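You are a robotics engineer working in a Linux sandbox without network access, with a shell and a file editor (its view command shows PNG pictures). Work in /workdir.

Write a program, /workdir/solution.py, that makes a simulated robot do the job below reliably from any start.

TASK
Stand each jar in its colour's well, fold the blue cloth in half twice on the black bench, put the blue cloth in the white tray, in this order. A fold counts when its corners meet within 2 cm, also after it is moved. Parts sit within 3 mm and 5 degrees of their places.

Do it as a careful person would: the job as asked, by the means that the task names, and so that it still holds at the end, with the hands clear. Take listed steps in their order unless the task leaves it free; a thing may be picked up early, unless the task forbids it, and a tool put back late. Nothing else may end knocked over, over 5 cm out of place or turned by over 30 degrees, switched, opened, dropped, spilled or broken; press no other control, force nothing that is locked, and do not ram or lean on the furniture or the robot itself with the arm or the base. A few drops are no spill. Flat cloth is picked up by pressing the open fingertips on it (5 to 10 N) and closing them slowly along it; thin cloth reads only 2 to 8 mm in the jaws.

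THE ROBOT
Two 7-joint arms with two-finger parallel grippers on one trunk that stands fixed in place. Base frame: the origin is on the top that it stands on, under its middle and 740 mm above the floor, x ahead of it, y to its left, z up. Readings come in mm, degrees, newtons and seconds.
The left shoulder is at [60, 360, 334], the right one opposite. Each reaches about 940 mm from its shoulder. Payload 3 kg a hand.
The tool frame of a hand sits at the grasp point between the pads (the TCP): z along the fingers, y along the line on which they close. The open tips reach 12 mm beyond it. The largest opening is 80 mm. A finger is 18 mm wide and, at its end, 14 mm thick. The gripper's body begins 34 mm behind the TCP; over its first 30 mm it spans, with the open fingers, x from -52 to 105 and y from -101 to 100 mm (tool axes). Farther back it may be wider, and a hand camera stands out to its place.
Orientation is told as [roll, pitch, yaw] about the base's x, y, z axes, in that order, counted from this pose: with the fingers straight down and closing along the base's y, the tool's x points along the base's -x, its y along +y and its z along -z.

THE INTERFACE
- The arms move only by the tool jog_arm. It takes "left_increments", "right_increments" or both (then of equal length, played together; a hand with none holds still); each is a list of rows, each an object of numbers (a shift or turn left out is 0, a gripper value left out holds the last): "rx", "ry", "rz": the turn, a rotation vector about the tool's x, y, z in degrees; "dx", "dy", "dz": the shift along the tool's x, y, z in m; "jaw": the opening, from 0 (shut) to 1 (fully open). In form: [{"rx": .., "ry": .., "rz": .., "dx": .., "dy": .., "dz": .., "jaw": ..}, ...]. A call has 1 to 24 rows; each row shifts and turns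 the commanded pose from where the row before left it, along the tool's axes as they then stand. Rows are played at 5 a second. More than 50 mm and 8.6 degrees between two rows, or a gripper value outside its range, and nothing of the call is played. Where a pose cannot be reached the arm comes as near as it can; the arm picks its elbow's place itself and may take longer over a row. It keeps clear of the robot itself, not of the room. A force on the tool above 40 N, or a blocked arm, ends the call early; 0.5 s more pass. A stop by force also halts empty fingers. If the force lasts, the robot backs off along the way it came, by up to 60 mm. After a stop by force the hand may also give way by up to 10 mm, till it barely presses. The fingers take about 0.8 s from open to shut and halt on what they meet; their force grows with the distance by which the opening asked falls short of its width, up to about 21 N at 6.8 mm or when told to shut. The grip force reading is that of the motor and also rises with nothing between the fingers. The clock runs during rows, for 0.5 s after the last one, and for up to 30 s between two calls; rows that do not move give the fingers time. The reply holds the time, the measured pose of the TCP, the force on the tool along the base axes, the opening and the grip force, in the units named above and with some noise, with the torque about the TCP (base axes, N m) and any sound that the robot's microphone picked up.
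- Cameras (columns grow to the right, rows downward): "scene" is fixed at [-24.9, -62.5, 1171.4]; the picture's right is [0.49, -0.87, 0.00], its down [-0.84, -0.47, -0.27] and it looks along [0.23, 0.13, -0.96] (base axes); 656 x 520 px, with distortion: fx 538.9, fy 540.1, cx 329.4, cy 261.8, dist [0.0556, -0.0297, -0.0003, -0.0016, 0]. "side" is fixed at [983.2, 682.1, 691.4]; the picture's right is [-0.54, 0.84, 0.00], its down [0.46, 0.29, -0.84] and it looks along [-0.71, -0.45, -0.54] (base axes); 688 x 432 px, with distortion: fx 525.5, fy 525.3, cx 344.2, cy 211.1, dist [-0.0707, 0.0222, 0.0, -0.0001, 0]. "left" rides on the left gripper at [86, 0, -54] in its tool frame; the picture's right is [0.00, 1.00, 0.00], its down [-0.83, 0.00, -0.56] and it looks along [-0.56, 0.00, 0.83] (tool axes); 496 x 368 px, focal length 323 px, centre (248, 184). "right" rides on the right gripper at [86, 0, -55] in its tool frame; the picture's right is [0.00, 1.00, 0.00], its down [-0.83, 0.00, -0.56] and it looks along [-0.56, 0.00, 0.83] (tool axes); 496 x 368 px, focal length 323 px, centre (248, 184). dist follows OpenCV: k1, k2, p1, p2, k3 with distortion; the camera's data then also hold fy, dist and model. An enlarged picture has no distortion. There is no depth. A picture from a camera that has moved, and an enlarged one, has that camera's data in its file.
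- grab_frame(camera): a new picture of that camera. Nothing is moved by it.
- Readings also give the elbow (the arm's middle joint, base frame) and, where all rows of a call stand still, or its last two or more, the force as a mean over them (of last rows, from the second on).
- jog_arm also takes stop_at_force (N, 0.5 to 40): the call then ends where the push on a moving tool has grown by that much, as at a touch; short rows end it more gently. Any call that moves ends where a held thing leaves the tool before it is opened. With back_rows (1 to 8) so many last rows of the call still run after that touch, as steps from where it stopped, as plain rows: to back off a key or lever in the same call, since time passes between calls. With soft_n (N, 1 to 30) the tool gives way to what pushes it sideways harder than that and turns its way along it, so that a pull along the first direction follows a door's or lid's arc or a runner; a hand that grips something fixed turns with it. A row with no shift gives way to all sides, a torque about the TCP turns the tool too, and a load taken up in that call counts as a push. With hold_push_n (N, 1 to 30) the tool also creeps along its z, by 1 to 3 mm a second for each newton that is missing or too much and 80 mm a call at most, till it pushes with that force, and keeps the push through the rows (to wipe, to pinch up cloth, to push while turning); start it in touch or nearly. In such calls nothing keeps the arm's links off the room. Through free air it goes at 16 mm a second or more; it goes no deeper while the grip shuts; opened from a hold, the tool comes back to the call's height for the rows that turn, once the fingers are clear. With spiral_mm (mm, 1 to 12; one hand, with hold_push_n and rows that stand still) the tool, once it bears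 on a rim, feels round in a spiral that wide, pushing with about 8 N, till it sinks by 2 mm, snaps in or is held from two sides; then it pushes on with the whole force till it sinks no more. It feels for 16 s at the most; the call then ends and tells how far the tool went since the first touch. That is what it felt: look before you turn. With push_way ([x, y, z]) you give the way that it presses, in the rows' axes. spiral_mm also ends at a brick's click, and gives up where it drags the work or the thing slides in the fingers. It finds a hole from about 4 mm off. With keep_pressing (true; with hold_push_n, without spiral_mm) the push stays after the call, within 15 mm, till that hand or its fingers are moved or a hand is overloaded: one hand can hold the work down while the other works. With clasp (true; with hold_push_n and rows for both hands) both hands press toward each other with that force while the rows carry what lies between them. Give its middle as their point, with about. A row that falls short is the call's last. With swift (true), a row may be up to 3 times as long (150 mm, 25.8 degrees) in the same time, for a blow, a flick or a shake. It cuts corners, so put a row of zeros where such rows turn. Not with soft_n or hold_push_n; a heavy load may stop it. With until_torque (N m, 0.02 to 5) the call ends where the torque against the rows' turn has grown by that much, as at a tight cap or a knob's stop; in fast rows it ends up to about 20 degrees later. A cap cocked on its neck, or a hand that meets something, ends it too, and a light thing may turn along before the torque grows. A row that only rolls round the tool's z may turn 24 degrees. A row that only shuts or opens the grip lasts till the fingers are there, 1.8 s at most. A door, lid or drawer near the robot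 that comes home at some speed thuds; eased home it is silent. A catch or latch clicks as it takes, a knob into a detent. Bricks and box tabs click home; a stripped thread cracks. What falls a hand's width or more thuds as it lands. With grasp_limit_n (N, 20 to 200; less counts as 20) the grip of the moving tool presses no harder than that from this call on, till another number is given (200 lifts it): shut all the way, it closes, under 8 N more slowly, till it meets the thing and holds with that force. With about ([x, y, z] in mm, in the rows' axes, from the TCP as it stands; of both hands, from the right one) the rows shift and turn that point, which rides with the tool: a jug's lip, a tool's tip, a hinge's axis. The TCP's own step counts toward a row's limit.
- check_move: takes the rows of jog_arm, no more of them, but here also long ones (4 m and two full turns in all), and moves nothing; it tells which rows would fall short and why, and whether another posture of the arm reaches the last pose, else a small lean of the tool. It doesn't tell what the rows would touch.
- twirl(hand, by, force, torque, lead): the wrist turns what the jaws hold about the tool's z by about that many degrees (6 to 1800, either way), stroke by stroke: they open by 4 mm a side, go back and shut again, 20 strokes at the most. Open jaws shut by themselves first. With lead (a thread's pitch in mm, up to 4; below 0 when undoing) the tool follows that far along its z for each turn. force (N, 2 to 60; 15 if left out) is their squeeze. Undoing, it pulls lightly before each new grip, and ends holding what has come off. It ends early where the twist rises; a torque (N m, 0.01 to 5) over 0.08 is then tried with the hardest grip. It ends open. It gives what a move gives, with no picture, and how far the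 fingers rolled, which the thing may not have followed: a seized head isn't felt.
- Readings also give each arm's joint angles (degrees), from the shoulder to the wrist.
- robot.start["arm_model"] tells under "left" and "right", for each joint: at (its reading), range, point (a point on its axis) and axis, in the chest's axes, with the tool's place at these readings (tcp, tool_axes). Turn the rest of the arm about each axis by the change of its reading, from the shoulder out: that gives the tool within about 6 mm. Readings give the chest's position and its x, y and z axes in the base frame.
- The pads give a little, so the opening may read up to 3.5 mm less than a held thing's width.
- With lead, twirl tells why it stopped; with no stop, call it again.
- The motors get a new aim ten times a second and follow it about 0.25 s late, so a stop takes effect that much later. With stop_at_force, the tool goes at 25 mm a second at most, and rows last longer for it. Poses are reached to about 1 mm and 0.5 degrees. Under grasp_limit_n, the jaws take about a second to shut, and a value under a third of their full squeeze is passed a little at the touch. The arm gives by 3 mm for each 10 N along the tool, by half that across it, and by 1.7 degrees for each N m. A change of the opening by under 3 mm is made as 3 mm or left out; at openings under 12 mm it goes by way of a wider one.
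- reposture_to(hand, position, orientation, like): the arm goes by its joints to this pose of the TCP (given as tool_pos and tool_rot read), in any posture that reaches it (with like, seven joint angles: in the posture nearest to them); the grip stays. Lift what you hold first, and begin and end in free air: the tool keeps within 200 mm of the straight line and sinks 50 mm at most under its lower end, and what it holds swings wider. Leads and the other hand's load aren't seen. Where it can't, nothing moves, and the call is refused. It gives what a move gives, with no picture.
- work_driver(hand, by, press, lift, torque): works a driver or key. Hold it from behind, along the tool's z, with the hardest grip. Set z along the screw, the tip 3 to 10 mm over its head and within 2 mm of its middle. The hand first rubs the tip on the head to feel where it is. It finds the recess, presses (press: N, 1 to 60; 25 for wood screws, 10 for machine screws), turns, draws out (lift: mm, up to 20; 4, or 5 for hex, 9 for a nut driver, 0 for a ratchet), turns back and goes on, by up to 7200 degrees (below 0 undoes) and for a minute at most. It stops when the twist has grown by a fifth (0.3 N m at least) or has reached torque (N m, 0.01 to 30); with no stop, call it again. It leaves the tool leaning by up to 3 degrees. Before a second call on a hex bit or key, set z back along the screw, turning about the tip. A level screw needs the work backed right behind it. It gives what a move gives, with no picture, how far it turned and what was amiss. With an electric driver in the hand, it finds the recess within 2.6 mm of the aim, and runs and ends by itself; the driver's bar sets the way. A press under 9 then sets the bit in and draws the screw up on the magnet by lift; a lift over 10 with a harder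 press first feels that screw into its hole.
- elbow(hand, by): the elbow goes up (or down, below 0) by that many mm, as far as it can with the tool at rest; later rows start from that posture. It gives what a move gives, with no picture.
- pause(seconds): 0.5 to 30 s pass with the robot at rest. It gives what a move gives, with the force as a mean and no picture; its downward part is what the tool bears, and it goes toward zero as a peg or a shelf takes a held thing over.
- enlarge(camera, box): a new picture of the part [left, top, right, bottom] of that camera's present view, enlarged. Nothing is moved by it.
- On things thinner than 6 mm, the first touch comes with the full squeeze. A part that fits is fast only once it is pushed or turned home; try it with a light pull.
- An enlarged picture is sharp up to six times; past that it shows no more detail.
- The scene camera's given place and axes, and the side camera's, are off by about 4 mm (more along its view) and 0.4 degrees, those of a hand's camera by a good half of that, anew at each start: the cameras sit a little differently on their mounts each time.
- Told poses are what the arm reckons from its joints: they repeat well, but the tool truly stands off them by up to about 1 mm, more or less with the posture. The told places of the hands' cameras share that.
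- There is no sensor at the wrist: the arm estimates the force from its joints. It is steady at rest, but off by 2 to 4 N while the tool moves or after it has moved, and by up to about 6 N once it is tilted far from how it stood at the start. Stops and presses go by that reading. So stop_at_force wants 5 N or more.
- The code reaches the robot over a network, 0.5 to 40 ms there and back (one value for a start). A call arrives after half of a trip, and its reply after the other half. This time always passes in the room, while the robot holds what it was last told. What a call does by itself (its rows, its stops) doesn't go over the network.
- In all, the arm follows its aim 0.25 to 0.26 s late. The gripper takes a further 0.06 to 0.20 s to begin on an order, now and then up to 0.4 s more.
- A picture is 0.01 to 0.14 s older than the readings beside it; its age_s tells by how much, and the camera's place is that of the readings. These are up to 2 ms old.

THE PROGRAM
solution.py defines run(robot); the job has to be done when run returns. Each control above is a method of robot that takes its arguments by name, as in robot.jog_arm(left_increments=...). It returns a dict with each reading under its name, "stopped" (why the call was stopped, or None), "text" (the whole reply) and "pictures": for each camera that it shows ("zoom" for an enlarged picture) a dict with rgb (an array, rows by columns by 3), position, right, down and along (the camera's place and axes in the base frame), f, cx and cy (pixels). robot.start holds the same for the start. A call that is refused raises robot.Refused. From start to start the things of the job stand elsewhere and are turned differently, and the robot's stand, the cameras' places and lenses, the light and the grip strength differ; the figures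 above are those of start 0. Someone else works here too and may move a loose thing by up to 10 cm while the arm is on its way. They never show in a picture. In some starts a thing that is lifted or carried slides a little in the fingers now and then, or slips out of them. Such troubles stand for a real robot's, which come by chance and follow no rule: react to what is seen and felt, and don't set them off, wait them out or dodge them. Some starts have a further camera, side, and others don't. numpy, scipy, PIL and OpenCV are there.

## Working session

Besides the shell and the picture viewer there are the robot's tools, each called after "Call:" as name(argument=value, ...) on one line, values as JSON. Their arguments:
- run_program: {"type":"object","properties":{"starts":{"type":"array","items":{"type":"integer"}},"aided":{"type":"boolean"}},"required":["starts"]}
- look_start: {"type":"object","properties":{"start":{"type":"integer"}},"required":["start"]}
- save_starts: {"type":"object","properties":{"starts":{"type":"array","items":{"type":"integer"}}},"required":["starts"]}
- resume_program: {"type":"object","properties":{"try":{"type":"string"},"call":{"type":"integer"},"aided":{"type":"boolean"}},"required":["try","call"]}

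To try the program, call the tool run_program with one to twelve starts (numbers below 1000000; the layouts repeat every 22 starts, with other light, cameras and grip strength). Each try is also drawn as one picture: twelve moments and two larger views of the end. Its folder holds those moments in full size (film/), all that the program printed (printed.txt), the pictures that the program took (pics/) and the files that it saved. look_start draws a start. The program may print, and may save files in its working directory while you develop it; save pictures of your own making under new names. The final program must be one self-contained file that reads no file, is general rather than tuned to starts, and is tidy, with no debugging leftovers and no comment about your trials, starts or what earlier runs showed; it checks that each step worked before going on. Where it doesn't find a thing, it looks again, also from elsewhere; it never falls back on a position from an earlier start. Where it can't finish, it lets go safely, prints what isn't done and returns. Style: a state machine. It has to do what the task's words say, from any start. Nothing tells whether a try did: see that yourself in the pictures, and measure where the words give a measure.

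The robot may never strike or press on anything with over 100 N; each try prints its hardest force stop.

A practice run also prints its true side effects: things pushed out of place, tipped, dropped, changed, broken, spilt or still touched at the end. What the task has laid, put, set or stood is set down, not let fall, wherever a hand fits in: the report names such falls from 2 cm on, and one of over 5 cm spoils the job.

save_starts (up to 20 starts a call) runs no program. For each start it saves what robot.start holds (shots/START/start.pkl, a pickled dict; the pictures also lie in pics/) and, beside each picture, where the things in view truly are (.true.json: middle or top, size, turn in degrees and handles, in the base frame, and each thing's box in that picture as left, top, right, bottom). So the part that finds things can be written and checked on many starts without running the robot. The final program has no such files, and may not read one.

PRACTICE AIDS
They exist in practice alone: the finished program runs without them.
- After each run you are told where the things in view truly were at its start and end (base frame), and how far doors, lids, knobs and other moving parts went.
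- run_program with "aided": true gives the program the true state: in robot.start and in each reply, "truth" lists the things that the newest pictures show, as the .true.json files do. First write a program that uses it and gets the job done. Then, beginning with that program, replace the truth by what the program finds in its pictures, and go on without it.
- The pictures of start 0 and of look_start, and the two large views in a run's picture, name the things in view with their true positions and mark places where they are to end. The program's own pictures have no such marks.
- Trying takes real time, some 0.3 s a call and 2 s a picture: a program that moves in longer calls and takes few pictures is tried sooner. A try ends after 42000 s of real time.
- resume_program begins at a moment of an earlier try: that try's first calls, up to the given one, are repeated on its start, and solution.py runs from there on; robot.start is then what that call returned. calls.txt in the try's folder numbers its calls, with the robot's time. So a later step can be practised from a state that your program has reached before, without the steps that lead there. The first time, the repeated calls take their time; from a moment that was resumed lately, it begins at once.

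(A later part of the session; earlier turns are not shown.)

```bash
cd /workdir && cat src/10_head.py src/30_arms.py
```

```text
"""Stand the jars in their wells, fold the blue cloth twice and put it in the tray.

Lengths are mm, angles degrees, and places are in the robot's base frame, whose z = 0 is the
bench top. The job is two state machines, JarSteps and then ClothSteps: every state does one
step, checks it and names the state that follows.
"""
import math
from collections import namedtuple

import cv2
import numpy as np
from scipy.optimize import least_squares
from scipy.spatial.transform import Rotation, Slerp

HANDS = ("left", "right")
OTHER = {"left": "right", "right": "left"}
SIDE = {"left": 1.0, "right": -1.0}
EASY_YAW = {"left": -65.0, "right": 65.0}    # the middle of each wrist's range over the bench

FULL_OPENING = 80.0
TIP = 12.0                                   # how far the fingertips reach beyond the TCP
CAMERA_PLACE = np.array([86.0, 0.0, -54.0])  # of a hand's camera, in tool axes
CAMERA_LEAN = 34.0                           # the tool's pitch at which it looks straight down
UP = np.array([0.0, 0.0, 1.0])

HUES = {"green": 123.0, "yellow": 49.0, "red": 2.0, "purple": 271.0, "blue": 214.0}
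JAR_COLOURS = ("green", "yellow", "red", "purple")
JAR_HEIGHT, LID_HEIGHT, LID_RADIUS, FOOT_RADIUS = 44.0, 10.0, 17.0, 14.7
HOLDER_TOP, WELL_FLOOR, RING_RADIUS = 24.0, 6.0, 24.0
JAR_GRIP_Z, LYING_GRIP_Z, TRAVEL_Z = 38.0, 18.5, 130.0
CLOTH_SIDE, CLOTH_THICKNESS = 312.0, 1.9
TRAY_SIDE, TRAY_RIM, TRAY_FLOOR = 240.0, 30.0, 4.0
WORK_MIDDLE = np.array([350.0, 150.0])


class Trouble(Exception):
    """A step did not go as meant; the state machine lets go and starts that part afresh."""


# ---------------------------------------------------------------- geometry

Pose = namedtuple("Pose", "p R")


def attitude(yaw=0.0, pitch=0.0, roll=0.0):
    """The tool's axes as columns; all zero is fingers down, closing along the base's y."""
    turn = Rotation.from_euler("xyz", [roll, pitch, yaw], degrees=True)
    return turn.as_matrix() @ np.diag([-1.0, 1.0, -1.0])


def at(xy, z, R):
    return Pose(np.array([xy[0], xy[1], z], float), R)


def turned(R, yaw=0.0, lean=0.0):
    """The tool's axes turned about the vertical, then leant so that the fingers point to -x."""
    return Rotation.from_euler("zy", [yaw, lean], degrees=True).as_matrix() @ R


def shifted(pose, by):
    return Pose(pose.p + by, pose.R)


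def norm(v):
    return float(np.linalg.norm(v))


def unit(v):
    return np.asarray(v, float) / max(norm(v), 1e-9)


def heading(v):
    return math.degrees(math.atan2(v[1], v[0]))


def towards(angle):
    return np.array([math.cos(math.radians(angle)), math.sin(math.radians(angle))])


def wrapped(angle):
    return (angle + 180.0) % 360.0 - 180.0


def angle_between(R, S):
    return math.degrees(Rotation.from_matrix(R.T @ S).magnitude())


def area(outline):
    return cv2.contourArea(np.float32(outline))


def gap_to_line(points, start, end):
    """How far each point is from the stretch between start and end."""
    share = np.clip((points - start) @ (end - start) / max(norm(end - start) ** 2, 1e-9), 0, 1)
    return np.linalg.norm(points - start - share[:, None] * (end - start), axis=1)


def line_through(points):
    """A point on the line that fits these points, and its direction from the first to the last."""
    middle = points.mean(0)
    direction = np.linalg.svd(points - middle, full_matrices=False)[2][0]
    return middle, direction if direction @ (points[-1] - points[0]) >= 0 else -direction


def left_of(direction):
    return np.array([-direction[1], direction[0]])


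def looking_at(point, distance, yaw, pitch=CAMERA_LEAN):
    """The tool pose whose camera has the point in the middle of its picture."""
    R = attitude(yaw, pitch)
    lean = math.radians(CAMERA_LEAN)
    along = R @ np.array([-math.sin(lean), 0.0, math.cos(lean)])
    return Pose(np.asarray(point, float) - distance * along - R @ CAMERA_PLACE, R)


def circle(centre, radius, axis=UP, count=48):
    first = unit(np.cross(axis, [0.36, 0.48, 0.8]))
    angles = np.linspace(0, 2 * np.pi, count, endpoint=False)[:, None]
    return centre + radius * (np.cos(angles) * first + np.sin(angles) * np.cross(axis, first))


# ---------------------------------------------------------------- moving

def increment(start, end):
    shift = start.R.T @ (end.p - start.p) / 1000.0
    turn = Rotation.from_matrix(start.R.T @ end.R).as_rotvec(degrees=True)
    return dict(zip(("dx", "dy", "dz", "rx", "ry", "rz"), map(float, (*shift, *turn))))


def yaw_of(hand, R):
    """The tool's yaw, counted within the range that this hand's wrist turns through."""
    return wrapped(heading(R[:, 1]) - 90 - EASY_YAW[hand]) + EASY_YAW[hand]


def between(hand, start, end, count):
    """Evenly spaced poses up to `end`, turning the way that keeps the wrist in its range."""
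    shares = np.arange(1, count + 1) / count
    first, last = yaw_of(hand, start.R), yaw_of(hand, end.R)
    leans = Slerp([0, 1], Rotation.from_matrix([turned(start.R, -first), turned(end.R, -last)]))
    return [Pose(start.p + share * (end.p - start.p), turned(lean, first + share * (last - first)))
            for share, lean in zip(shares, leans(shares).as_matrix())]


def rows_needed(hand, start, end, step):
    poses = [start] + between(hand, start, end, 8)
    turn = 8 * max(angle_between(a.R, b.R) for a, b in zip(poses, poses[1:]))
    return max(1, math.ceil(max(norm(end.p - start.p) / step, turn / 8.4) - 1e-6))


def wrist_room(hand, pose):
    """How far the wrist is outside the zone about the arm's foot in which the arm would fold
    up and swing its elbow back towards the wall."""
    fingers = pose.R[:, 2]
    flange = pose.p - 207 * fingers - [60, 360 * SIDE[hand], 0]
    out = unit(flange * [1, 1, 0])
    wrist = flange - 88 * unit(out - (out @ fingers) * fingers)
    return wrist @ out - np.interp(wrist[2], (230, 334, 450, 560), (198, 226, 240, 272))


def eased(hand, pose):
    """The pose, with the fingers leant towards the arm's foot as far as the wrist needs."""
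    axis = np.cross(UP, unit((pose.p - [60, 360 * SIDE[hand], 0]) * [1, 1, 0]))
    for lean in np.arange(0.0, 61.0, 1.5):
        leant = Pose(pose.p, Rotation.from_rotvec(lean * axis, degrees=True).as_matrix() @ pose.R)
        if wrist_room(hand, leant) >= 0:
            break
    return leant


class Arms:
    """Both arms and their cameras, driven by poses in the base frame."""

    def __init__(self, robot):
        self.robot = robot
        self.readings = dict(robot.start)
        self.aim = {hand: self.pose(hand) for hand in HANDS}
        self.fix = {}

    def pose(self, hand):
        roll, pitch, yaw = self.readings[hand + "_tool_rot"]
        return Pose(np.array(self.readings[hand + "_tool_pos"], float), attitude(yaw, pitch, roll))

    def opening(self, hand):
        return self.readings[hand + "_opening"]

    def squeeze(self, hand):
        return self.readings[hand + "_gripper_force"]

    def push(self, hand):
        return self.readings[hand + "_wrist_force"][2]

    def note(self, reply):
        """Keeps a reply's readings; an aim that was not reached gives way to the true pose,
        unless the hand is just held back by what it presses on."""
        self.readings.update(reply)
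        for hand in HANDS:
            pose, aim = self.pose(hand), self.aim[hand]
            give = 0.0 if reply["stopped"] else 0.4 * max(self.push(hand) - 1.5, 0.0)
            if norm(pose.p - aim.p) > 1.5 + give or angle_between(pose.R, aim.R) > 0.8 + give / 3:
                self.aim[hand] = pose
        DEV.reply(self, reply)  # DEV
        return reply["stopped"]

    def look(self, camera):
        reply = self.robot.grab_frame(camera=camera)
        DEV.picture(self, camera, reply)  # DEV
        return View(reply["pictures"][camera], self.fix.get(camera, np.zeros(6)))

    def can_reach(self, ways):
        """Whether each hand in {hand: [poses]} can follow its way from where it is."""
        if any(wrist_room(hand, pose) < -5 for hand, way in ways.items() for pose in way):
            return False
        rows = {}
        for hand, way in ways.items():
            track = [self.aim[hand]]
            for pose in way:
                track += between(hand, track[-1], pose, 2)
            rows[hand + "_increments"] = [increment(a, b) for a, b in zip(track, track[1:])]
        reply = self.robot.check_move(**rows)
        DEV.log("   check", reply["text"][:150]) if "short" in reply["text"] else None  # DEV
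        return not any("fall short" in key for key in reply)

    def play(self, ways, step=48.0, opening=None, ease=False, **options):
        """Takes the hands together through their poses, at most `step` mm a row; with `ease`
        they lean where their wrists need it. Returns why the robot stopped early, or None."""
        tracks = {hand: [self.aim[hand]] for hand in ways}
        for leg in zip(*ways.values()):
            ends = dict(zip(ways, leg))
            count = max(rows_needed(hand, tracks[hand][-1], end, step) for hand, end in ends.items())
            for hand, end in ends.items():
                tracks[hand] += between(hand, tracks[hand][-1], end, count)
        if ease:
            leant = {hand: [eased(hand, pose) for pose in track[1:]] for hand, track in tracks.items()}
            return self.play(leant, step + 0.5, opening, **options)
        rows = {hand: [increment(a, b) for a, b in zip(track, track[1:])]
                for hand, track in tracks.items()}
        if opening is not None:
            for hand in rows:
                wanted = opening[hand] if isinstance(opening, dict) else opening
                rows[hand][0]["jaw"] = wanted / FULL_OPENING
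        total = len(next(iter(rows.values())))
        for first in range(0, total, 24):
            last = min(first + 24, total)
            for hand in rows:
                self.aim[hand] = tracks[hand][last]
            call = {hand + "_increments": rows[hand][first:last] for hand in rows}
            stopped = self.note(self.robot.jog_arm(**call, **options))
            if stopped:
                return stopped
            if any(norm(self.pose(hand).p - tracks[hand][last].p) > 8 for hand in rows):
                DEV.log("SHORT", len(rows[hand][first:last]), [l for l in DEV.text.splitlines() if not l.startswith(("left_", "right_", "chest"))])  # DEV
                return "fell short"
        return None

    def move(self, ways, **options):
        stopped = self.play(ways, **options)
        if stopped:
            raise Trouble("a move ended early: %s" % stopped)

    def go(self, hand, *poses, **options):
        self.move({hand: list(poses)}, **options)

    def feel(self, hand, pose, force, step=5.0):
        """Moves gently towards the pose; tells whether something was met on the way."""
        return bool(self.play({hand: [pose]}, step=step, stop_at_force=force))

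    def rise(self, z, *hands):
        """Takes these hands straight up, as far as they are below that height."""
        low = [hand for hand in hands if self.aim[hand].p[2] < z - 1]
        if low:
            self.move({hand: [at(self.aim[hand].p, z, self.aim[hand].R)] for hand in low})

    def grip(self, opening, *hands):
        rows = {hand + "_increments": [{"jaw": opening / FULL_OPENING}] for hand in hands}
        self.note(self.robot.jog_arm(**rows))

    def tighten(self, hand):
        """A stop by force or a change of posture can leave the fingers slack on something thin.
        Shutting them under a force limit, and then lifting it, restores their full squeeze."""
        rows = {hand + "_increments": [{"jaw": 0, "dx": 0.001}, {"dx": -0.001}]}
        for limit in (20, 200):
            self.note(self.robot.jog_arm(**rows, grasp_limit_n=limit))
        DEV.log("tightened", hand, self.opening(hand), self.squeeze(hand))  # DEV

    def close_slowly(self, hand):
        """Shuts the fingers 4 mm a row; a slight rocking keeps each row from waiting on them."""
        openings = [*np.arange(self.opening(hand) - 4, 12, -4), 0, 0, 0, 0]
        rows = [{"dx": 0.0002 * (-1) ** k, "jaw": float(o) / FULL_OPENING} for k, o in enumerate(openings)]
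        return self.note(self.robot.jog_arm(**{hand + "_increments": rows}))

    def raise_elbows(self):
        """An elbow that has drifted down and outward keeps its hand from coming near the trunk."""
        for hand in HANDS:
            if self.readings[hand + "_elbow"][2] < 600 or abs(self.readings[hand + "_joint angles"][2]) > 35:
                self.note(self.robot.elbow(hand=hand, by=200))

    def untwist(self, hand):
        """Brings an arm whose upper part has wound itself up back to its plain posture. The
        hand ends where it is, and must be in free air."""
        if abs(self.readings[hand + "_joint angles"][2]) > 40:
            now = self.aim[hand]
            swing = -SIDE[hand] * heading(now.p - [60, 360 * SIDE[hand], 0])
            like = [swing, 0, 0, 135, 0, 45, swing + SIDE[hand] * yaw_of(hand, now.R)]
            try:
                self.note(self.robot.reposture_to(hand=hand, position=self.readings[hand + "_tool_pos"],
                                                  orientation=self.readings[hand + "_tool_rot"], like=like))
                DEV.log("untwisted", hand, self.readings[hand + "_joint angles"], like)  # DEV
            except self.robot.Refused as refusal:
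                DEV.log("WARN untwist refused", refusal)  # DEV
                self.raise_elbows()

    def wait(self, seconds):
        self.note(self.robot.pause(seconds=seconds))
```

```bash
cd /workdir && sed -n 1,140p src/20_view.py && cat dev/build.py && ls dev runs | head -80
```

```text
# ---------------------------------------------------------------- pictures

class View:
    """One picture with its camera; `fix` corrects the camera's told place and axes."""

    def __init__(self, picture, fix=np.zeros(6)):
        self.picture = picture
        self.rgb = picture["rgb"]
        self.size = np.array(self.rgb.shape[1::-1])
        self.focal = np.array([picture["f"], picture.get("fy", picture["f"])])
        self.middle = np.array([picture["cx"], picture["cy"]]) - 0.5
        self.dist = np.asarray(picture.get("dist", np.zeros(5)), float)
        axes = np.column_stack([picture["right"], picture["down"], picture["along"]])
        self.place = np.asarray(picture["position"], float) + axes @ fix[:3]
        self.axes = axes @ Rotation.from_rotvec(fix[3:], degrees=True).as_matrix()
        self._hsv = None

    def project(self, points):
        local = (np.atleast_2d(points) - self.place) @ self.axes
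        flat = local[:, :2] / np.maximum(local[:, 2:], 1e-3)
        if self.dist.any():
            rays = np.column_stack([flat, np.ones(len(flat))])
            flat = cv2.projectPoints(rays, np.zeros(3), np.zeros(3), np.eye(3), self.dist)[0][:, 0]
        return self.middle + self.focal * flat

    def rays(self, pixels):
        flat = (np.atleast_2d(pixels).astype(float) - self.middle) / self.focal
        if self.dist.any():
            flat = cv2.undistortPoints(flat[:, None], np.eye(3), self.dist)[:, 0]
        return np.column_stack([flat, np.ones(len(flat))]) @ self.axes.T

    def on_level(self, pixels, z):
        """Where the rays through these pixels meet the level plane at height z."""
        rays = self.rays(pixels)
        return self.place + rays * ((z - self.place[2]) / np.minimum(rays[:, 2], -1e-3))[:, None]

    def shows(self, pixels, margin=1.0):
        return np.all((pixels >= margin) & (pixels <= self.size - 1 - margin), axis=-1)

    @property
    def hsv(self):
        """Hue, saturation and value after the colour cast is taken out."""
        if self._hsv is None:
            rgb = cv2.GaussianBlur(self.rgb.astype(np.float32), (0, 0), 0.6)
            pixels = rgb[::3, ::3].reshape(-1, 3)
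            high, low = pixels.max(1), pixels.min(1)
            grey = pixels[(high - low < 0.35 * high) & (high > 30) & (high < 235)]
            cast = np.median(grey / grey.mean(1, keepdims=True), 0) if len(grey) > 50 else 1.0
            self._hsv = cv2.cvtColor((rgb / cast / 255).astype(np.float32), cv2.COLOR_RGB2HSV)
        return self._hsv

    def mask(self, colour):
        hue, saturation, value = np.moveaxis(self.hsv, 2, 0)
        near = np.abs(wrapped(hue - HUES[colour])) < 22
        if colour == "blue":
            return near & (saturation > 0.3) & (saturation * value > 0.05)
        return near & (saturation > 0.22) & (saturation * value > 0.09)

    def outlines(self, colour, least=12):
        mask = cv2.morphologyEx(self.mask(colour).astype(np.uint8), cv2.MORPH_CLOSE, np.ones((3, 3)))
        found, _ = cv2.findContours(mask, cv2.RETR_EXTERNAL, cv2.CHAIN_APPROX_NONE)
        return [c[:, 0].astype(float) for c in found if len(c) >= least]

    def value_at(self, points):
        pixels = self.project(points)
        pixels = np.rint(pixels[self.shows(pixels)]).astype(int)
        return self.hsv[pixels[:, 1], pixels[:, 0]]

    def brightness_map(self, xs, ys, z):
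        """The brightness on a level grid, rows by x; NaN where it is out of view or blue."""
        grid = np.array(np.meshgrid(xs, ys, [z], indexing="ij")).reshape(3, -1).T
        pixels = np.float32(self.project(grid)).reshape(len(xs), len(ys), 2)
        brightness = np.where(self.mask("blue"), np.float32("nan"), self.hsv[..., 2])
        return cv2.remap(brightness, pixels, None, cv2.INTER_LINEAR, borderValue=math.nan)


FAN = np.array([towards(a) for a in range(0, 360, 10)])


def fit_outline(view, outline, model, guess, extra=lambda q: ()):
    """Fits a convex shape, model(parameters) -> points, to an outline by its extent in all
    directions; extra(parameters) gives further errors to keep small. Returns the parameters
    and the misfit in mm that most directions stay within."""
    reach = outline @ FAN.T
    free = view.shows(outline[reach.argmax(0)])
    if free.sum() < len(FAN) / 2:
        return np.asarray(guess, float), math.inf
    seen = reach.max(0)[free]
    scale = norm(model(guess).mean(0) - view.place) / view.focal[0]

    def misfit(q):
        bleed = 0.6 + 1.4 * math.tanh(q[-1])  # of the colour past the true edge, in pixels
        gaps = (view.project(model(q[:-1])) @ FAN[free].T).max(0) + bleed - seen
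        return np.concatenate([gaps * scale, extra(q[:-1]), [0.3 * q[-1]]])

    fit = least_squares(misfit, [*guess, 0.0], loss="cauchy", f_scale=0.5 + 0.5 * scale, max_nfev=30)
    return fit.x[:-1], float(np.percentile(np.abs(fit.fun[:len(seen)]), 75)) / max(1.0, scale)


def trimmed(outline, size):
    """The outline without its thin parts, such as a label that adjoins a lid in the picture."""
    mask = cv2.fillPoly(np.zeros(size[::-1], np.uint8), [np.int32(outline)], 1)
    depth = cv2.distanceTransform(mask, cv2.DIST_L2, 5)
    radius = 0.7 * depth.max()
    body = cv2.distanceTransform(np.uint8(depth <= radius), cv2.DIST_L2, 5) <= radius + 1
    found, _ = cv2.findContours(mask * body, cv2.RETR_EXTERNAL, cv2.CHAIN_APPROX_NONE)
    return max(found, key=len)[:, 0].astype(float)


def best_fit(view, colour, height, model, tolerance, trim=False):
    """The place of the patch of that colour that fits model(xy) best, or None."""
    best, outlines = None, view.outlines(colour)
    for outline in [trimmed(outline, view.size) for outline in outlines] if trim else outlines:
        xy, misfit = fit_outline(view, outline, model, view.on_level(outline, height).mean(0)[:2])
        if misfit < tolerance:
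            best, tolerance = xy, misfit
    return best


def lid_points(top, axis=UP):
    return np.vstack([circle(top, LID_RADIUS - 0.6, axis), circle(top - axis, LID_RADIUS, axis),
                      circle(top - LID_HEIGHT * axis, LID_RADIUS, axis)])


def find_ring(view, colour):
    """The middle of that colour's well, or None."""
    return best_fit(view, colour, HOLDER_TOP, lambda xy: circle([*xy, HOLDER_TOP], RING_RADIUS), 0.7)


def find_lid(view, colour, near=None):
    """The axis of that colour's jar if it stands upright on the bench, or None. Near a place
    where it is expected, it is also told from things of its colour behind it."""
    def lid(xy):
        return lid_points(np.array([*xy, JAR_HEIGHT]))

    xy = best_fit(view, colour, JAR_HEIGHT, lid, 1.2)
    if xy is not None or near is None:
        return xy
    xy = best_fit(view, colour, JAR_HEIGHT, lid, 1.2, trim=True)
    return xy if xy is not None and norm(xy - near) < 15 else None
import sys,glob,re
final='final' in sys.argv
extra=[a for a in sys.argv[1:] if a.endswith('.py')]
txt=''.join(open(f).read() for f in sorted(glob.glob('/workdir/src/*.py')))
if final:
    txt=''.join(l for l in txt.splitlines(True) if not l.rstrip().endswith('# DEV'))
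else:
    txt=txt.replace('HANDS = (','import sys; sys.path.insert(0,"/workdir/dev")\nfrom devlog import DEV\nHANDS = (',1)
    for e in extra: txt+='\n\n'+open(e).read()
open('/workdir/solution.py','w').write(txt.rstrip()+'\n')
compile(txt,'solution.py','exec')
dev:
__pycache__
base.py
build.py
cfg.json
cfg.py
devlog.py
ed.py
f.sh
final_045.py
kit.py
l.sh
layers.py
lib.py
lower.py
mock.py
mont.py
old_cloth.py
p.py
q.py
s.sh
show.sh
src_031
src_035
src_036
src_038
src_041
src_043
src_063
t.sh
t_cal.py
t_cal2.py
t_col.py
t_edge.py
t_edge2.py
t_held.py
t_lid.py
t_lid2.py
t_tray.py
tops.py
v.sh
w.py
w2.py
x1.py
x10.py
x11.py
x12.py
x13.py
x2.py
x3.py
x4.py
x5.py
x6.py
x7.py
x8.py
x9.py
z.py

runs:
003_start0
004_start12
005_start12
005_start13
005_start15
005_start2
006_start0
006_start13
006_start18
006_start2
006_start20
006_start21
006_start4
006_start9
007_start0
007_start1
007_start13
007_start18
007_start2
007_start20
007_start21
```

```bash
cd /workdir && sed -n 140,373p src/20_view.py
```

```text
    return xy if xy is not None and norm(xy - near) < 15 else None


def find_lying_jar(view, colour):
    """The middle of that colour's lid and the heading from the jar's foot to it, or None: a jar
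    on its side shows as a band of colour with a white body to one side."""
    body, flanks = (np.array([(back, way * aside) for back in range(10, 35, 4) for aside in asides
                              for way in (1, -1)]) for asides in ((3, 8, 13), (20, 24)))
    best, least = None, 0.55
    for outline in view.outlines(colour):
        centre, sides, _ = cv2.minAreaRect(np.float32(view.on_level(outline, LID_RADIUS)[:, :2]))
        if not 28 < max(sides) < 48:
            continue

        def whiteness(marks, angle):
            xy = centre - marks @ np.array([towards(angle), towards(angle + 90)])
            _, saturation, value = view.value_at(np.insert(xy, 2, LID_RADIUS, axis=1)).T
            return np.sum((saturation < 0.25) & (value > 0.6 * np.percentile(view.hsv[::4, ::4, 2], 99.8))) / len(xy)

        angles = np.arange(0.0, 360.0, 4.0)
        scores = np.array([whiteness(body, a) - 0.7 * whiteness(flanks, a) for a in angles])
        if scores.max() > least:
            least = scores.max()
            best = np.array(centre), heading(sum(map(towards, angles[scores > least - 0.1])))
    return best


def find_lying_lid(view, colour, axis):
    """The middle of that colour's lid if its jar lies with that heading from foot to lid."""
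    along = np.append(towards(axis), 0.0)
    return best_fit(view, colour, LID_RADIUS,
                    lambda xy: lid_points([*xy, LID_RADIUS] + LID_HEIGHT / 2 * along, along), 4.0)


def find_seated_jar(view, colour):
    """The middle of that colour's well if that colour's lid stands over it, else None."""
    def lid(xy):
        return lid_points(np.array([*xy, WELL_FLOOR + JAR_HEIGHT]))

    xy = best_fit(view, colour, HOLDER_TOP,
                  lambda xy: np.vstack([lid(xy), circle([*xy, HOLDER_TOP], RING_RADIUS)]), 1.2)
    if xy is None:
        return None
    hole = view.value_at(np.vstack([circle([*xy, HOLDER_TOP], r) for r in (6, 12)]))[:, 2]
    ring = view.value_at(circle([*xy, HOLDER_TOP], RING_RADIUS - 2.5))[:, 2]
    return xy if len(hole) and np.percentile(hole, 25) > 0.5 * np.median(ring) else None


def foot_offset(view, pose, drop):
    """How far the foot of the jar in the fingers, `drop` below the TCP, stands off the TCP's
    plumb line. It is told by the white body's end against the dark; None if none is seen."""
    near = unit(np.append((view.place - pose.p)[:2], 0.0))
    spans = np.arange(FOOT_RADIUS - 16, FOOT_RADIUS + 12, 0.1)
    edges = []
    for aside in (-3.0, 0.0, 3.0):
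        line = pose.p - drop * UP + aside * np.cross(UP, near) + spans[:, None] * near
        _, saturation, value = view.value_at(line).T
        white = value * (1 - saturation)
        dark = np.flatnonzero(white < 0.55 * np.median(white[:30]))
        if len(white) == len(spans) and len(dark) and dark[0] > 30:
            edges.append(spans[dark[0]] - math.sqrt(FOOT_RADIUS ** 2 - aside ** 2))
    return float(np.median(edges)) * near[:2] if len(edges) > 1 else None


def calibrated(pictures):
    """The correction of a hand's camera that makes its views of the wells agree."""
    sightings = []
    for picture in pictures:
        view = View(picture)
        for colour in JAR_COLOURS:
            xy = find_ring(view, colour)
            if xy is not None and view.shows(view.project(circle([*xy, HOLDER_TOP], RING_RADIUS))).all():
                sightings.append((colour, picture, xy, view.project([*xy, HOLDER_TOP])))
    colours = sorted({s[0] for s in sightings})
    if len(sightings) < len(colours) + 4:
        return None

    def misfit(q):
        wells = dict(zip(colours, q[6:].reshape(-1, 2)))
        gaps = [View(picture, q[:6]).on_level(pixel, HOLDER_TOP)[0, :2] - wells[colour]
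                for colour, picture, _, pixel in sightings]
        return np.concatenate([np.ravel(gaps) / 0.3, q[:3] / (2.0, 2.0, 3.5), q[3:6] / 0.35])

    guess = [np.mean([s[2] for s in sightings if s[0] == c], 0) for c in colours]
    fit = least_squares(misfit, np.concatenate([np.zeros(6), *guess]))
    return fit.x[:6] if np.abs(fit.fun).max() < 6 else None


def find_cloth(view, z=CLOTH_THICKNESS):
    """The outline of the largest blue thing, carried onto that level, or None."""
    outlines = [view.on_level(o, z)[:, :2] for o in view.outlines("blue", 60)]
    outlines = [o for o in outlines if np.abs(o.mean(0) - WORK_MIDDLE).max() < 600]
    return max(outlines, key=area, default=None)


def find_bench_edge(view):
    """The x of the bench's front edge, seen from above it as a step in brightness, or None."""
    xs = view.place[0] + np.arange(20.0, 220.0, 0.5)
    seen = view.brightness_map(xs, view.place[1] + np.arange(-300.0, 300.0, 4.0), 0.0)
    steps = np.log((seen[8:] + 0.02) / (seen[:-8] + 0.02))
    rows = np.isfinite(steps).sum(1) > 20
    profile = np.zeros(len(steps))
    profile[rows] = np.abs(np.nanmedian(steps[rows], 1))
    peak = (np.abs(np.arange(len(profile)) - profile.argmax()) < 12) & (profile > 0.5 * profile.max())
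    return float(np.average(xs[4:-4][peak], weights=profile[peak])) if profile.max() > 0.12 else None


Tray = namedtuple("Tray", "middle turn")


def find_tray(view, about):
    """The white square near that place whose rim stands out from the bench all round, or None."""
    marks = np.arange(-420.0, 421.0, 4.0)
    seen = view.brightness_map(about[0] + marks, about[1] + marks, TRAY_RIM)
    known = np.isfinite(seen)
    if known.sum() < 2000:
        return None
    dark, bright = np.percentile(seen[known], (8, 95))
    white = np.float32(np.where(known, np.sign(seen - (0.55 * dark + 0.45 * bright)), 0))
    x, y = np.meshgrid(*[np.arange(-200.0, 201.0, 4.0)] * 2, indexing="ij")
    best, least = None, 0.5
    for turn in np.arange(0.0, 90.0, 2.0):
        c, s = towards(turn)
        out = np.maximum(np.abs(c * x + s * y), np.abs(c * y - s * x)) - TRAY_SIDE / 2
        rim, round_it = (out < 0) & (out > -30), (out > 0) & (out < 20)
        score = cv2.filter2D(white, -1, np.float32(rim / rim.sum() - round_it / round_it.sum()) / 2,
                             borderType=cv2.BORDER_CONSTANT)
        if score.max() > least:
            best, least = Tray(about + marks[list(np.unravel_index(score.argmax(), score.shape))], turn), score.max()
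    DEV.log("tray", best, least)  # DEV
    return best


def outside_tray(tray, points):
    """How far each point lies outside the tray's rim; below zero within it."""
    axes = np.column_stack([towards(tray.turn), towards(tray.turn + 90)])
    return np.abs((points - tray.middle) @ axes).max(-1) - TRAY_SIDE / 2


def cloth_borders(view, z):
    """All points of the borders of what is blue, carried onto that level."""
    return np.vstack([np.zeros((0, 2)), *(view.on_level(o, z)[:, :2] for o in view.outlines("blue", 40))])


def find_lower_corner(view, near, outward, z):
    """The corner of the cloth on the bench that lies near that place and points that way, given
    as the signs of x and y; None if it is not seen."""
    points = (cloth_borders(view, z) - near) * outward
    points = points[np.abs(points).max(1) < 70]
    if len(points) < 30:
        return None
    tip = points[points.sum(1).argmax()]
    reaches = []
    for axis in (0, 1):
        strips = np.floor((tip - points)[:, 1 - axis] / 6)
        reaches.append([points[strips == k, axis].max() for k in range(5) if (strips == k).any()])
    return near + outward * np.array([np.median(r) for r in reaches]) if min(map(len, reaches)) > 2 else None


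def find_side(view, near, way):
    """The y of the cloth's side that lies near that place and faces that way, or None."""
    back, out = ((cloth_borders(view, CLOTH_THICKNESS / 2) - near) * [-1, way]).T
    strips = [out[(np.floor(back / 6) == k) & (np.abs(out) < 18)] for k in range(5)]
    reaches = [strip.max() for strip in strips if len(strip)]
    return near[1] + way * float(np.median(reaches)) if len(reaches) > 3 else None


Corner = namedtuple("Corner", "index xy inward angle")


class Shape:
    """The cloth's outline on the bench, as evenly spaced points going anticlockwise."""
    SPACING = 2.0

    def __init__(self, outline):
        if cv2.contourArea(np.float32(outline), oriented=True) < 0:
            outline = outline[::-1]
        smooth = sum(np.roll(outline, k, 0) for k in range(-2, 3)) / 5
        closed = np.vstack([smooth, smooth[:1]])
        run = np.append(0, np.cumsum(np.linalg.norm(np.diff(closed, axis=0), axis=1)))
        marks = np.arange(0, run[-1], self.SPACING)
        self.points = np.column_stack([np.interp(marks, run, c) for c in closed.T])
        self.area = area(self.points)
        middle, sides, self.turn = cv2.minAreaRect(np.float32(self.points))
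        self.middle, self.sides = np.array(middle), np.array(sides)

    def stretch(self, index, length):
        """The points from that one on for that length; backwards if it is negative."""
        steps = np.arange(int(abs(length) / self.SPACING) + 1) * int(np.sign(length))
        return self.points[(index + steps) % len(self.points)]

    def corner_at(self, index):
        xy = self.points[index]
        ahead, back = (unit(self.stretch(index, way)[-8:].mean(0) - xy) for way in (44, -44))
        angle = (heading(back) - heading(ahead)) % 360
        return Corner(index, xy, towards(heading(ahead) + angle / 2), angle)

    def corners(self, widest=125):
        every = [self.corner_at(index) for index in range(len(self.points))]
        angles = np.array([corner.angle for corner in every])
        sharpest = np.min([np.roll(angles, k) for k in range(-15, 16)], 0)
        return [c for c, least in zip(every, sharpest) if c.angle == least and c.angle < widest]

    def ends(self):
        """The two points of the outline that are farthest apart, as corners."""
        gaps = np.linalg.norm(self.points[:, None] - self.points, axis=2)
        return [self.corner_at(index) for index in np.unravel_index(gaps.argmax(), gaps.shape)]

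    def nearest(self, xy):
        return int(np.linalg.norm(self.points - xy, axis=1).argmin())

    def farthest(self, direction):
        return int((self.points @ direction).argmax())

    def side(self, first, second):
        """The points from one index on to the other."""
        return self.stretch(first, (second - first) % len(self.points) * self.SPACING)

    def box(self):
        """The indices of the corners of a cloth that lies square to the bench: front right,
        front left, back left and back right."""
        return [self.farthest(towards(angle)) for angle in (-45, 45, 135, -135)]

    def box_corners(self):
        """Those corners, as the meeting points of the sides' last stretches."""
        return np.array([self.inset(index, 1, 0.0, 0.0)[0] for index in self.box()])

    def inset(self, index, way, first, second):
        """The point so far inside the two sides that leave a corner, that way and the other,
        and the direction of the second side."""
        lines = [line_through(self.stretch(index, sense * 70)[4:]) for sense in (way, -way)]
        inward = np.array([sense * left_of(line[1]) for sense, line in zip((way, -way), lines)])
        depths = [normal @ line[0] + depth for normal, line, depth in zip(inward, lines, (first, second))]
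        return np.linalg.lstsq(inward, depths, rcond=None)[0], lines[1][1]
```

```bash
cd /workdir && for d in runs/045_* runs/052_* runs/063_*; do echo -n "$(basename $d):$(grep -c Setback $d/printed.txt) "; done; echo; cat dev/ed.py; cat dev/mock.py | head -50; cat dev/devlog.py
```

```text
045_start44:3 045_start45:2 045_start46:1 045_start51:0 045_start53:0 045_start54:0 045_start55:44 045_start57:1 045_start60:0 045_start63:0 045_start64:1 045_start65:2 052_start66:1 052_start69:3 052_start70:1 052_start71:1 052_start72:1 052_start74:1 052_start77:0 052_start78:1 052_start80:1 052_start81:0 052_start83:3 052_start84:0 063_start68:0 063_start73:0 063_start75:0 063_start76:1 063_start79:0 063_start82:0 063_start85:0 063_start86:0 063_start87:0 063_start91:98 063_start92:0 063_start94:1 
def edit(p,*pairs):
    p='/workdir/src/'+p; s=open(p).read()
    for old,new in pairs:
        if isinstance(old,tuple):
            a=s.index(old[0]); b=s.index(old[1],a) if old[1] else len(s); s=s[:a]+new+s[b:]
        else:
            assert old in s,old
            s=s.replace(old,new,1)
    open(p,'w').write(s)
# dry run of states against a robot that follows every row; pictures are stand-ins
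import sys,os,pickle; sys.path.insert(0,'/workdir'); sys.path.insert(0,'/workdir/dev'); os.makedirs('/tmp/mk',exist_ok=True); os.chdir('/tmp/mk')
import numpy as np, solution as S
from scipy.spatial.transform import Rotation as Ro
class Robot:
    class Refused(Exception): pass
    def __init__(s):
        s.start=pickle.load(open('/workdir/shots/0/start.pkl','rb')); s.r={k:v for k,v in s.start.items() if k.startswith(('left_','right_','clock'))}; s.r.update(text='',stopped=None)
    def jog_arm(s,**k):
        for h in S.HANDS:
            ro,pi,ya=s.r[h+'_tool_rot']; R=S.attitude(ya,pi,ro); p=np.array(s.r[h+'_tool_pos'],float)
            for w in k.get(h+'_increments',[]):
                d=np.array([w.get(a,0) for a in ('dx','dy','dz')])*1000; t=[w.get(a,0) for a in ('rx','ry','rz')]
                assert np.linalg.norm(d)<=50 and np.linalg.norm(t)<=8.6,(d,t)
                p=p+R@d; R=R@Ro.from_rotvec(t,degrees=True).as_matrix()
                if 'jaw' in w: s.r[h+'_opening']=max(4.5,80*w['jaw']); s.r[h+'_gripper_force']=30.*(w['jaw']==0)
            s.r[h+'_tool_pos']=p.tolist(); s.r[h+'_tool_rot']=Ro.from_matrix(R@np.diag([-1,1,-1.])).as_euler('xyz',degrees=True).tolist()
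        s.r['clock']+=0.5+0.2*len(k.get('left_increments') or k['right_increments']); return dict(s.r)
    def grab_frame(s,camera): return dict(s.r,pictures=s.start['pictures'])
    def pause(s,**k): return dict(s.r)
    elbow=pause
    def check_move(s,**k): return dict(text='')
def rect(x0,x1,y0,y1):
    c=np.array([[x1,y0],[x1,y1],[x0,y1],[x0,y0],[x1,y0]],float); return S.Shape(np.vstack([np.linspace(a,b,150,endpoint=False) for a,b in zip(c,c[1:])]))
if __name__=='__main__':
    A=S.Arms(Robot()); C=S.ClothSteps(A); C.edge=529.5
    S.find_lower_corner=lambda v,near,o,z: near+2
    shapes=[rect(340,496,-126,186),rect(205,517,27,183),rect(340,496,27,183),rect(340,496,27,183),rect(340,496,27,183)]
    def vc(d): C.shape=shapes.pop(0)
    C.view_cloth=vc; C.shape=rect(210,520,-140,172); st=C.take_front_edge
    S.shape_in=lambda v: rect(300,480,-50,100); S.find_tray=lambda v,a: S.Tray(np.array([300.,520]),20.)
    while st and st.__name__!='check_tray':
        S.DEV.log('STATE',st.__name__); st=st()
import pickle, time, numpy as np
from scipy.spatial.transform import Rotation as _R
_M=pickle.load(open('/workdir/shots/0/start.pkl','rb'))['arm_model']
def skeleton(h,q):
    m=_M[h]; P=np.array(m['point']+[m['tcp']],float); Ax=np.array(m['axis'],float)
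    for j in range(7):
        r=_R.from_rotvec(Ax[j]/np.linalg.norm(Ax[j])*(q[j]-m['at'][j]),degrees=True).as_matrix()
        P[j+1:]=(P[j+1:]-P[j])@r.T+P[j]; Ax[j+1:]=Ax[j+1:]@r.T
    P[:,2]+=334; d=(P[7]-P[6])/np.linalg.norm(P[7]-P[6])
    pts=[P[0]-[0,0,300],P[0],P[2],P[3],P[4],P[7]-207*d,P[7]-100*d]
    return np.vstack([np.linspace(a,b,12) for a,b in zip(pts,pts[1:])])
class _Dev:
    def __init__(s):
        s.f=open('log.txt','w',buffering=1); s.n=0; s.limit=1300; s.t=time.time(); s.truth={}; s.pk=open('pics.pkl','wb')
    def log(s,*a):
        with np.printoptions(precision=1,suppress=True,linewidth=200): print(*a,file=s.f)
    def reply(s,arms,r):
        t=time.time(); L=arms.readings
        for h in ('left','right'):
            q=np.radians(L[h+'_joint angles']); x=60+316*np.sin(q[1])*np.cos(q[0])
            if x<-120 or q[3]>np.radians(172): s.log('WARN posture',h,round(x),L[h+'_joint angles'],L[h+'_tool_pos'])
        a,b=(skeleton(h,L[h+'_joint angles']) for h in ('left','right')); D=np.linalg.norm(a[:,None]-b,axis=2)
        if D.min()<165: s.log('WARN arms',round(D.min()),np.array(np.unravel_index(D.argmin(),D.shape))/12)
        s.log('  t%.1f (%.0fs)'%(L['clock'],t-s.t),*[f"{h[0].upper()} {np.round(L[h+'_tool_pos']).astype(int).tolist()}{np.round(L[h+'_tool_rot']).astype(int).tolist()} F{np.round(L[h+'_wrist_force']).astype(int).tolist()} o{L[h+'_opening']} q{np.round(L[h+'_joint angles']).astype(int).tolist()}".replace(', ',',') for h in ('left','right')],r['stopped'] or '', *[f'{k}={r[k]}' for k in r if not k.startswith(('left_','right_','chest','clock','text','pictures','stopped','truth','left joints','right joints','stops so'))]); s.text=r['text']; s.t=t
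    def picture(s,arms,cam,r):
        for t in r.get('truth',[]): s.truth[t['name']]=t
        pickle.dump(dict(cam=cam,pic=r['pictures'][cam],fix=arms.fix.get(cam,np.zeros(6)),truth=r.get('truth'),read={k:v for k,v in arms.readings.items() if k.startswith(('left_','right_','clock'))}),s.pk); s.pk.flush()
        c=[t for t in r.get('truth',[]) if 'cloth' in t['name']]
        new=c and c[0]['own_corners']!=getattr(s,'oc',0); s.oc=c[0]['own_corners'] if c else 0
        s.log('  pic',s.n,cam,*([np.array(c[0]['own_corners']).astype(int).tolist(),c[0]['top_z'],c[0]['lies_open']] if new else [])); s.n+=1
    def snap(s,arms):
        cam='side' if 'side' in arms.robot.start['pictures'] else 'scene'
        s.picture(arms,cam,arms.robot.grab_frame(camera=cam))
DEV=_Dev()
```

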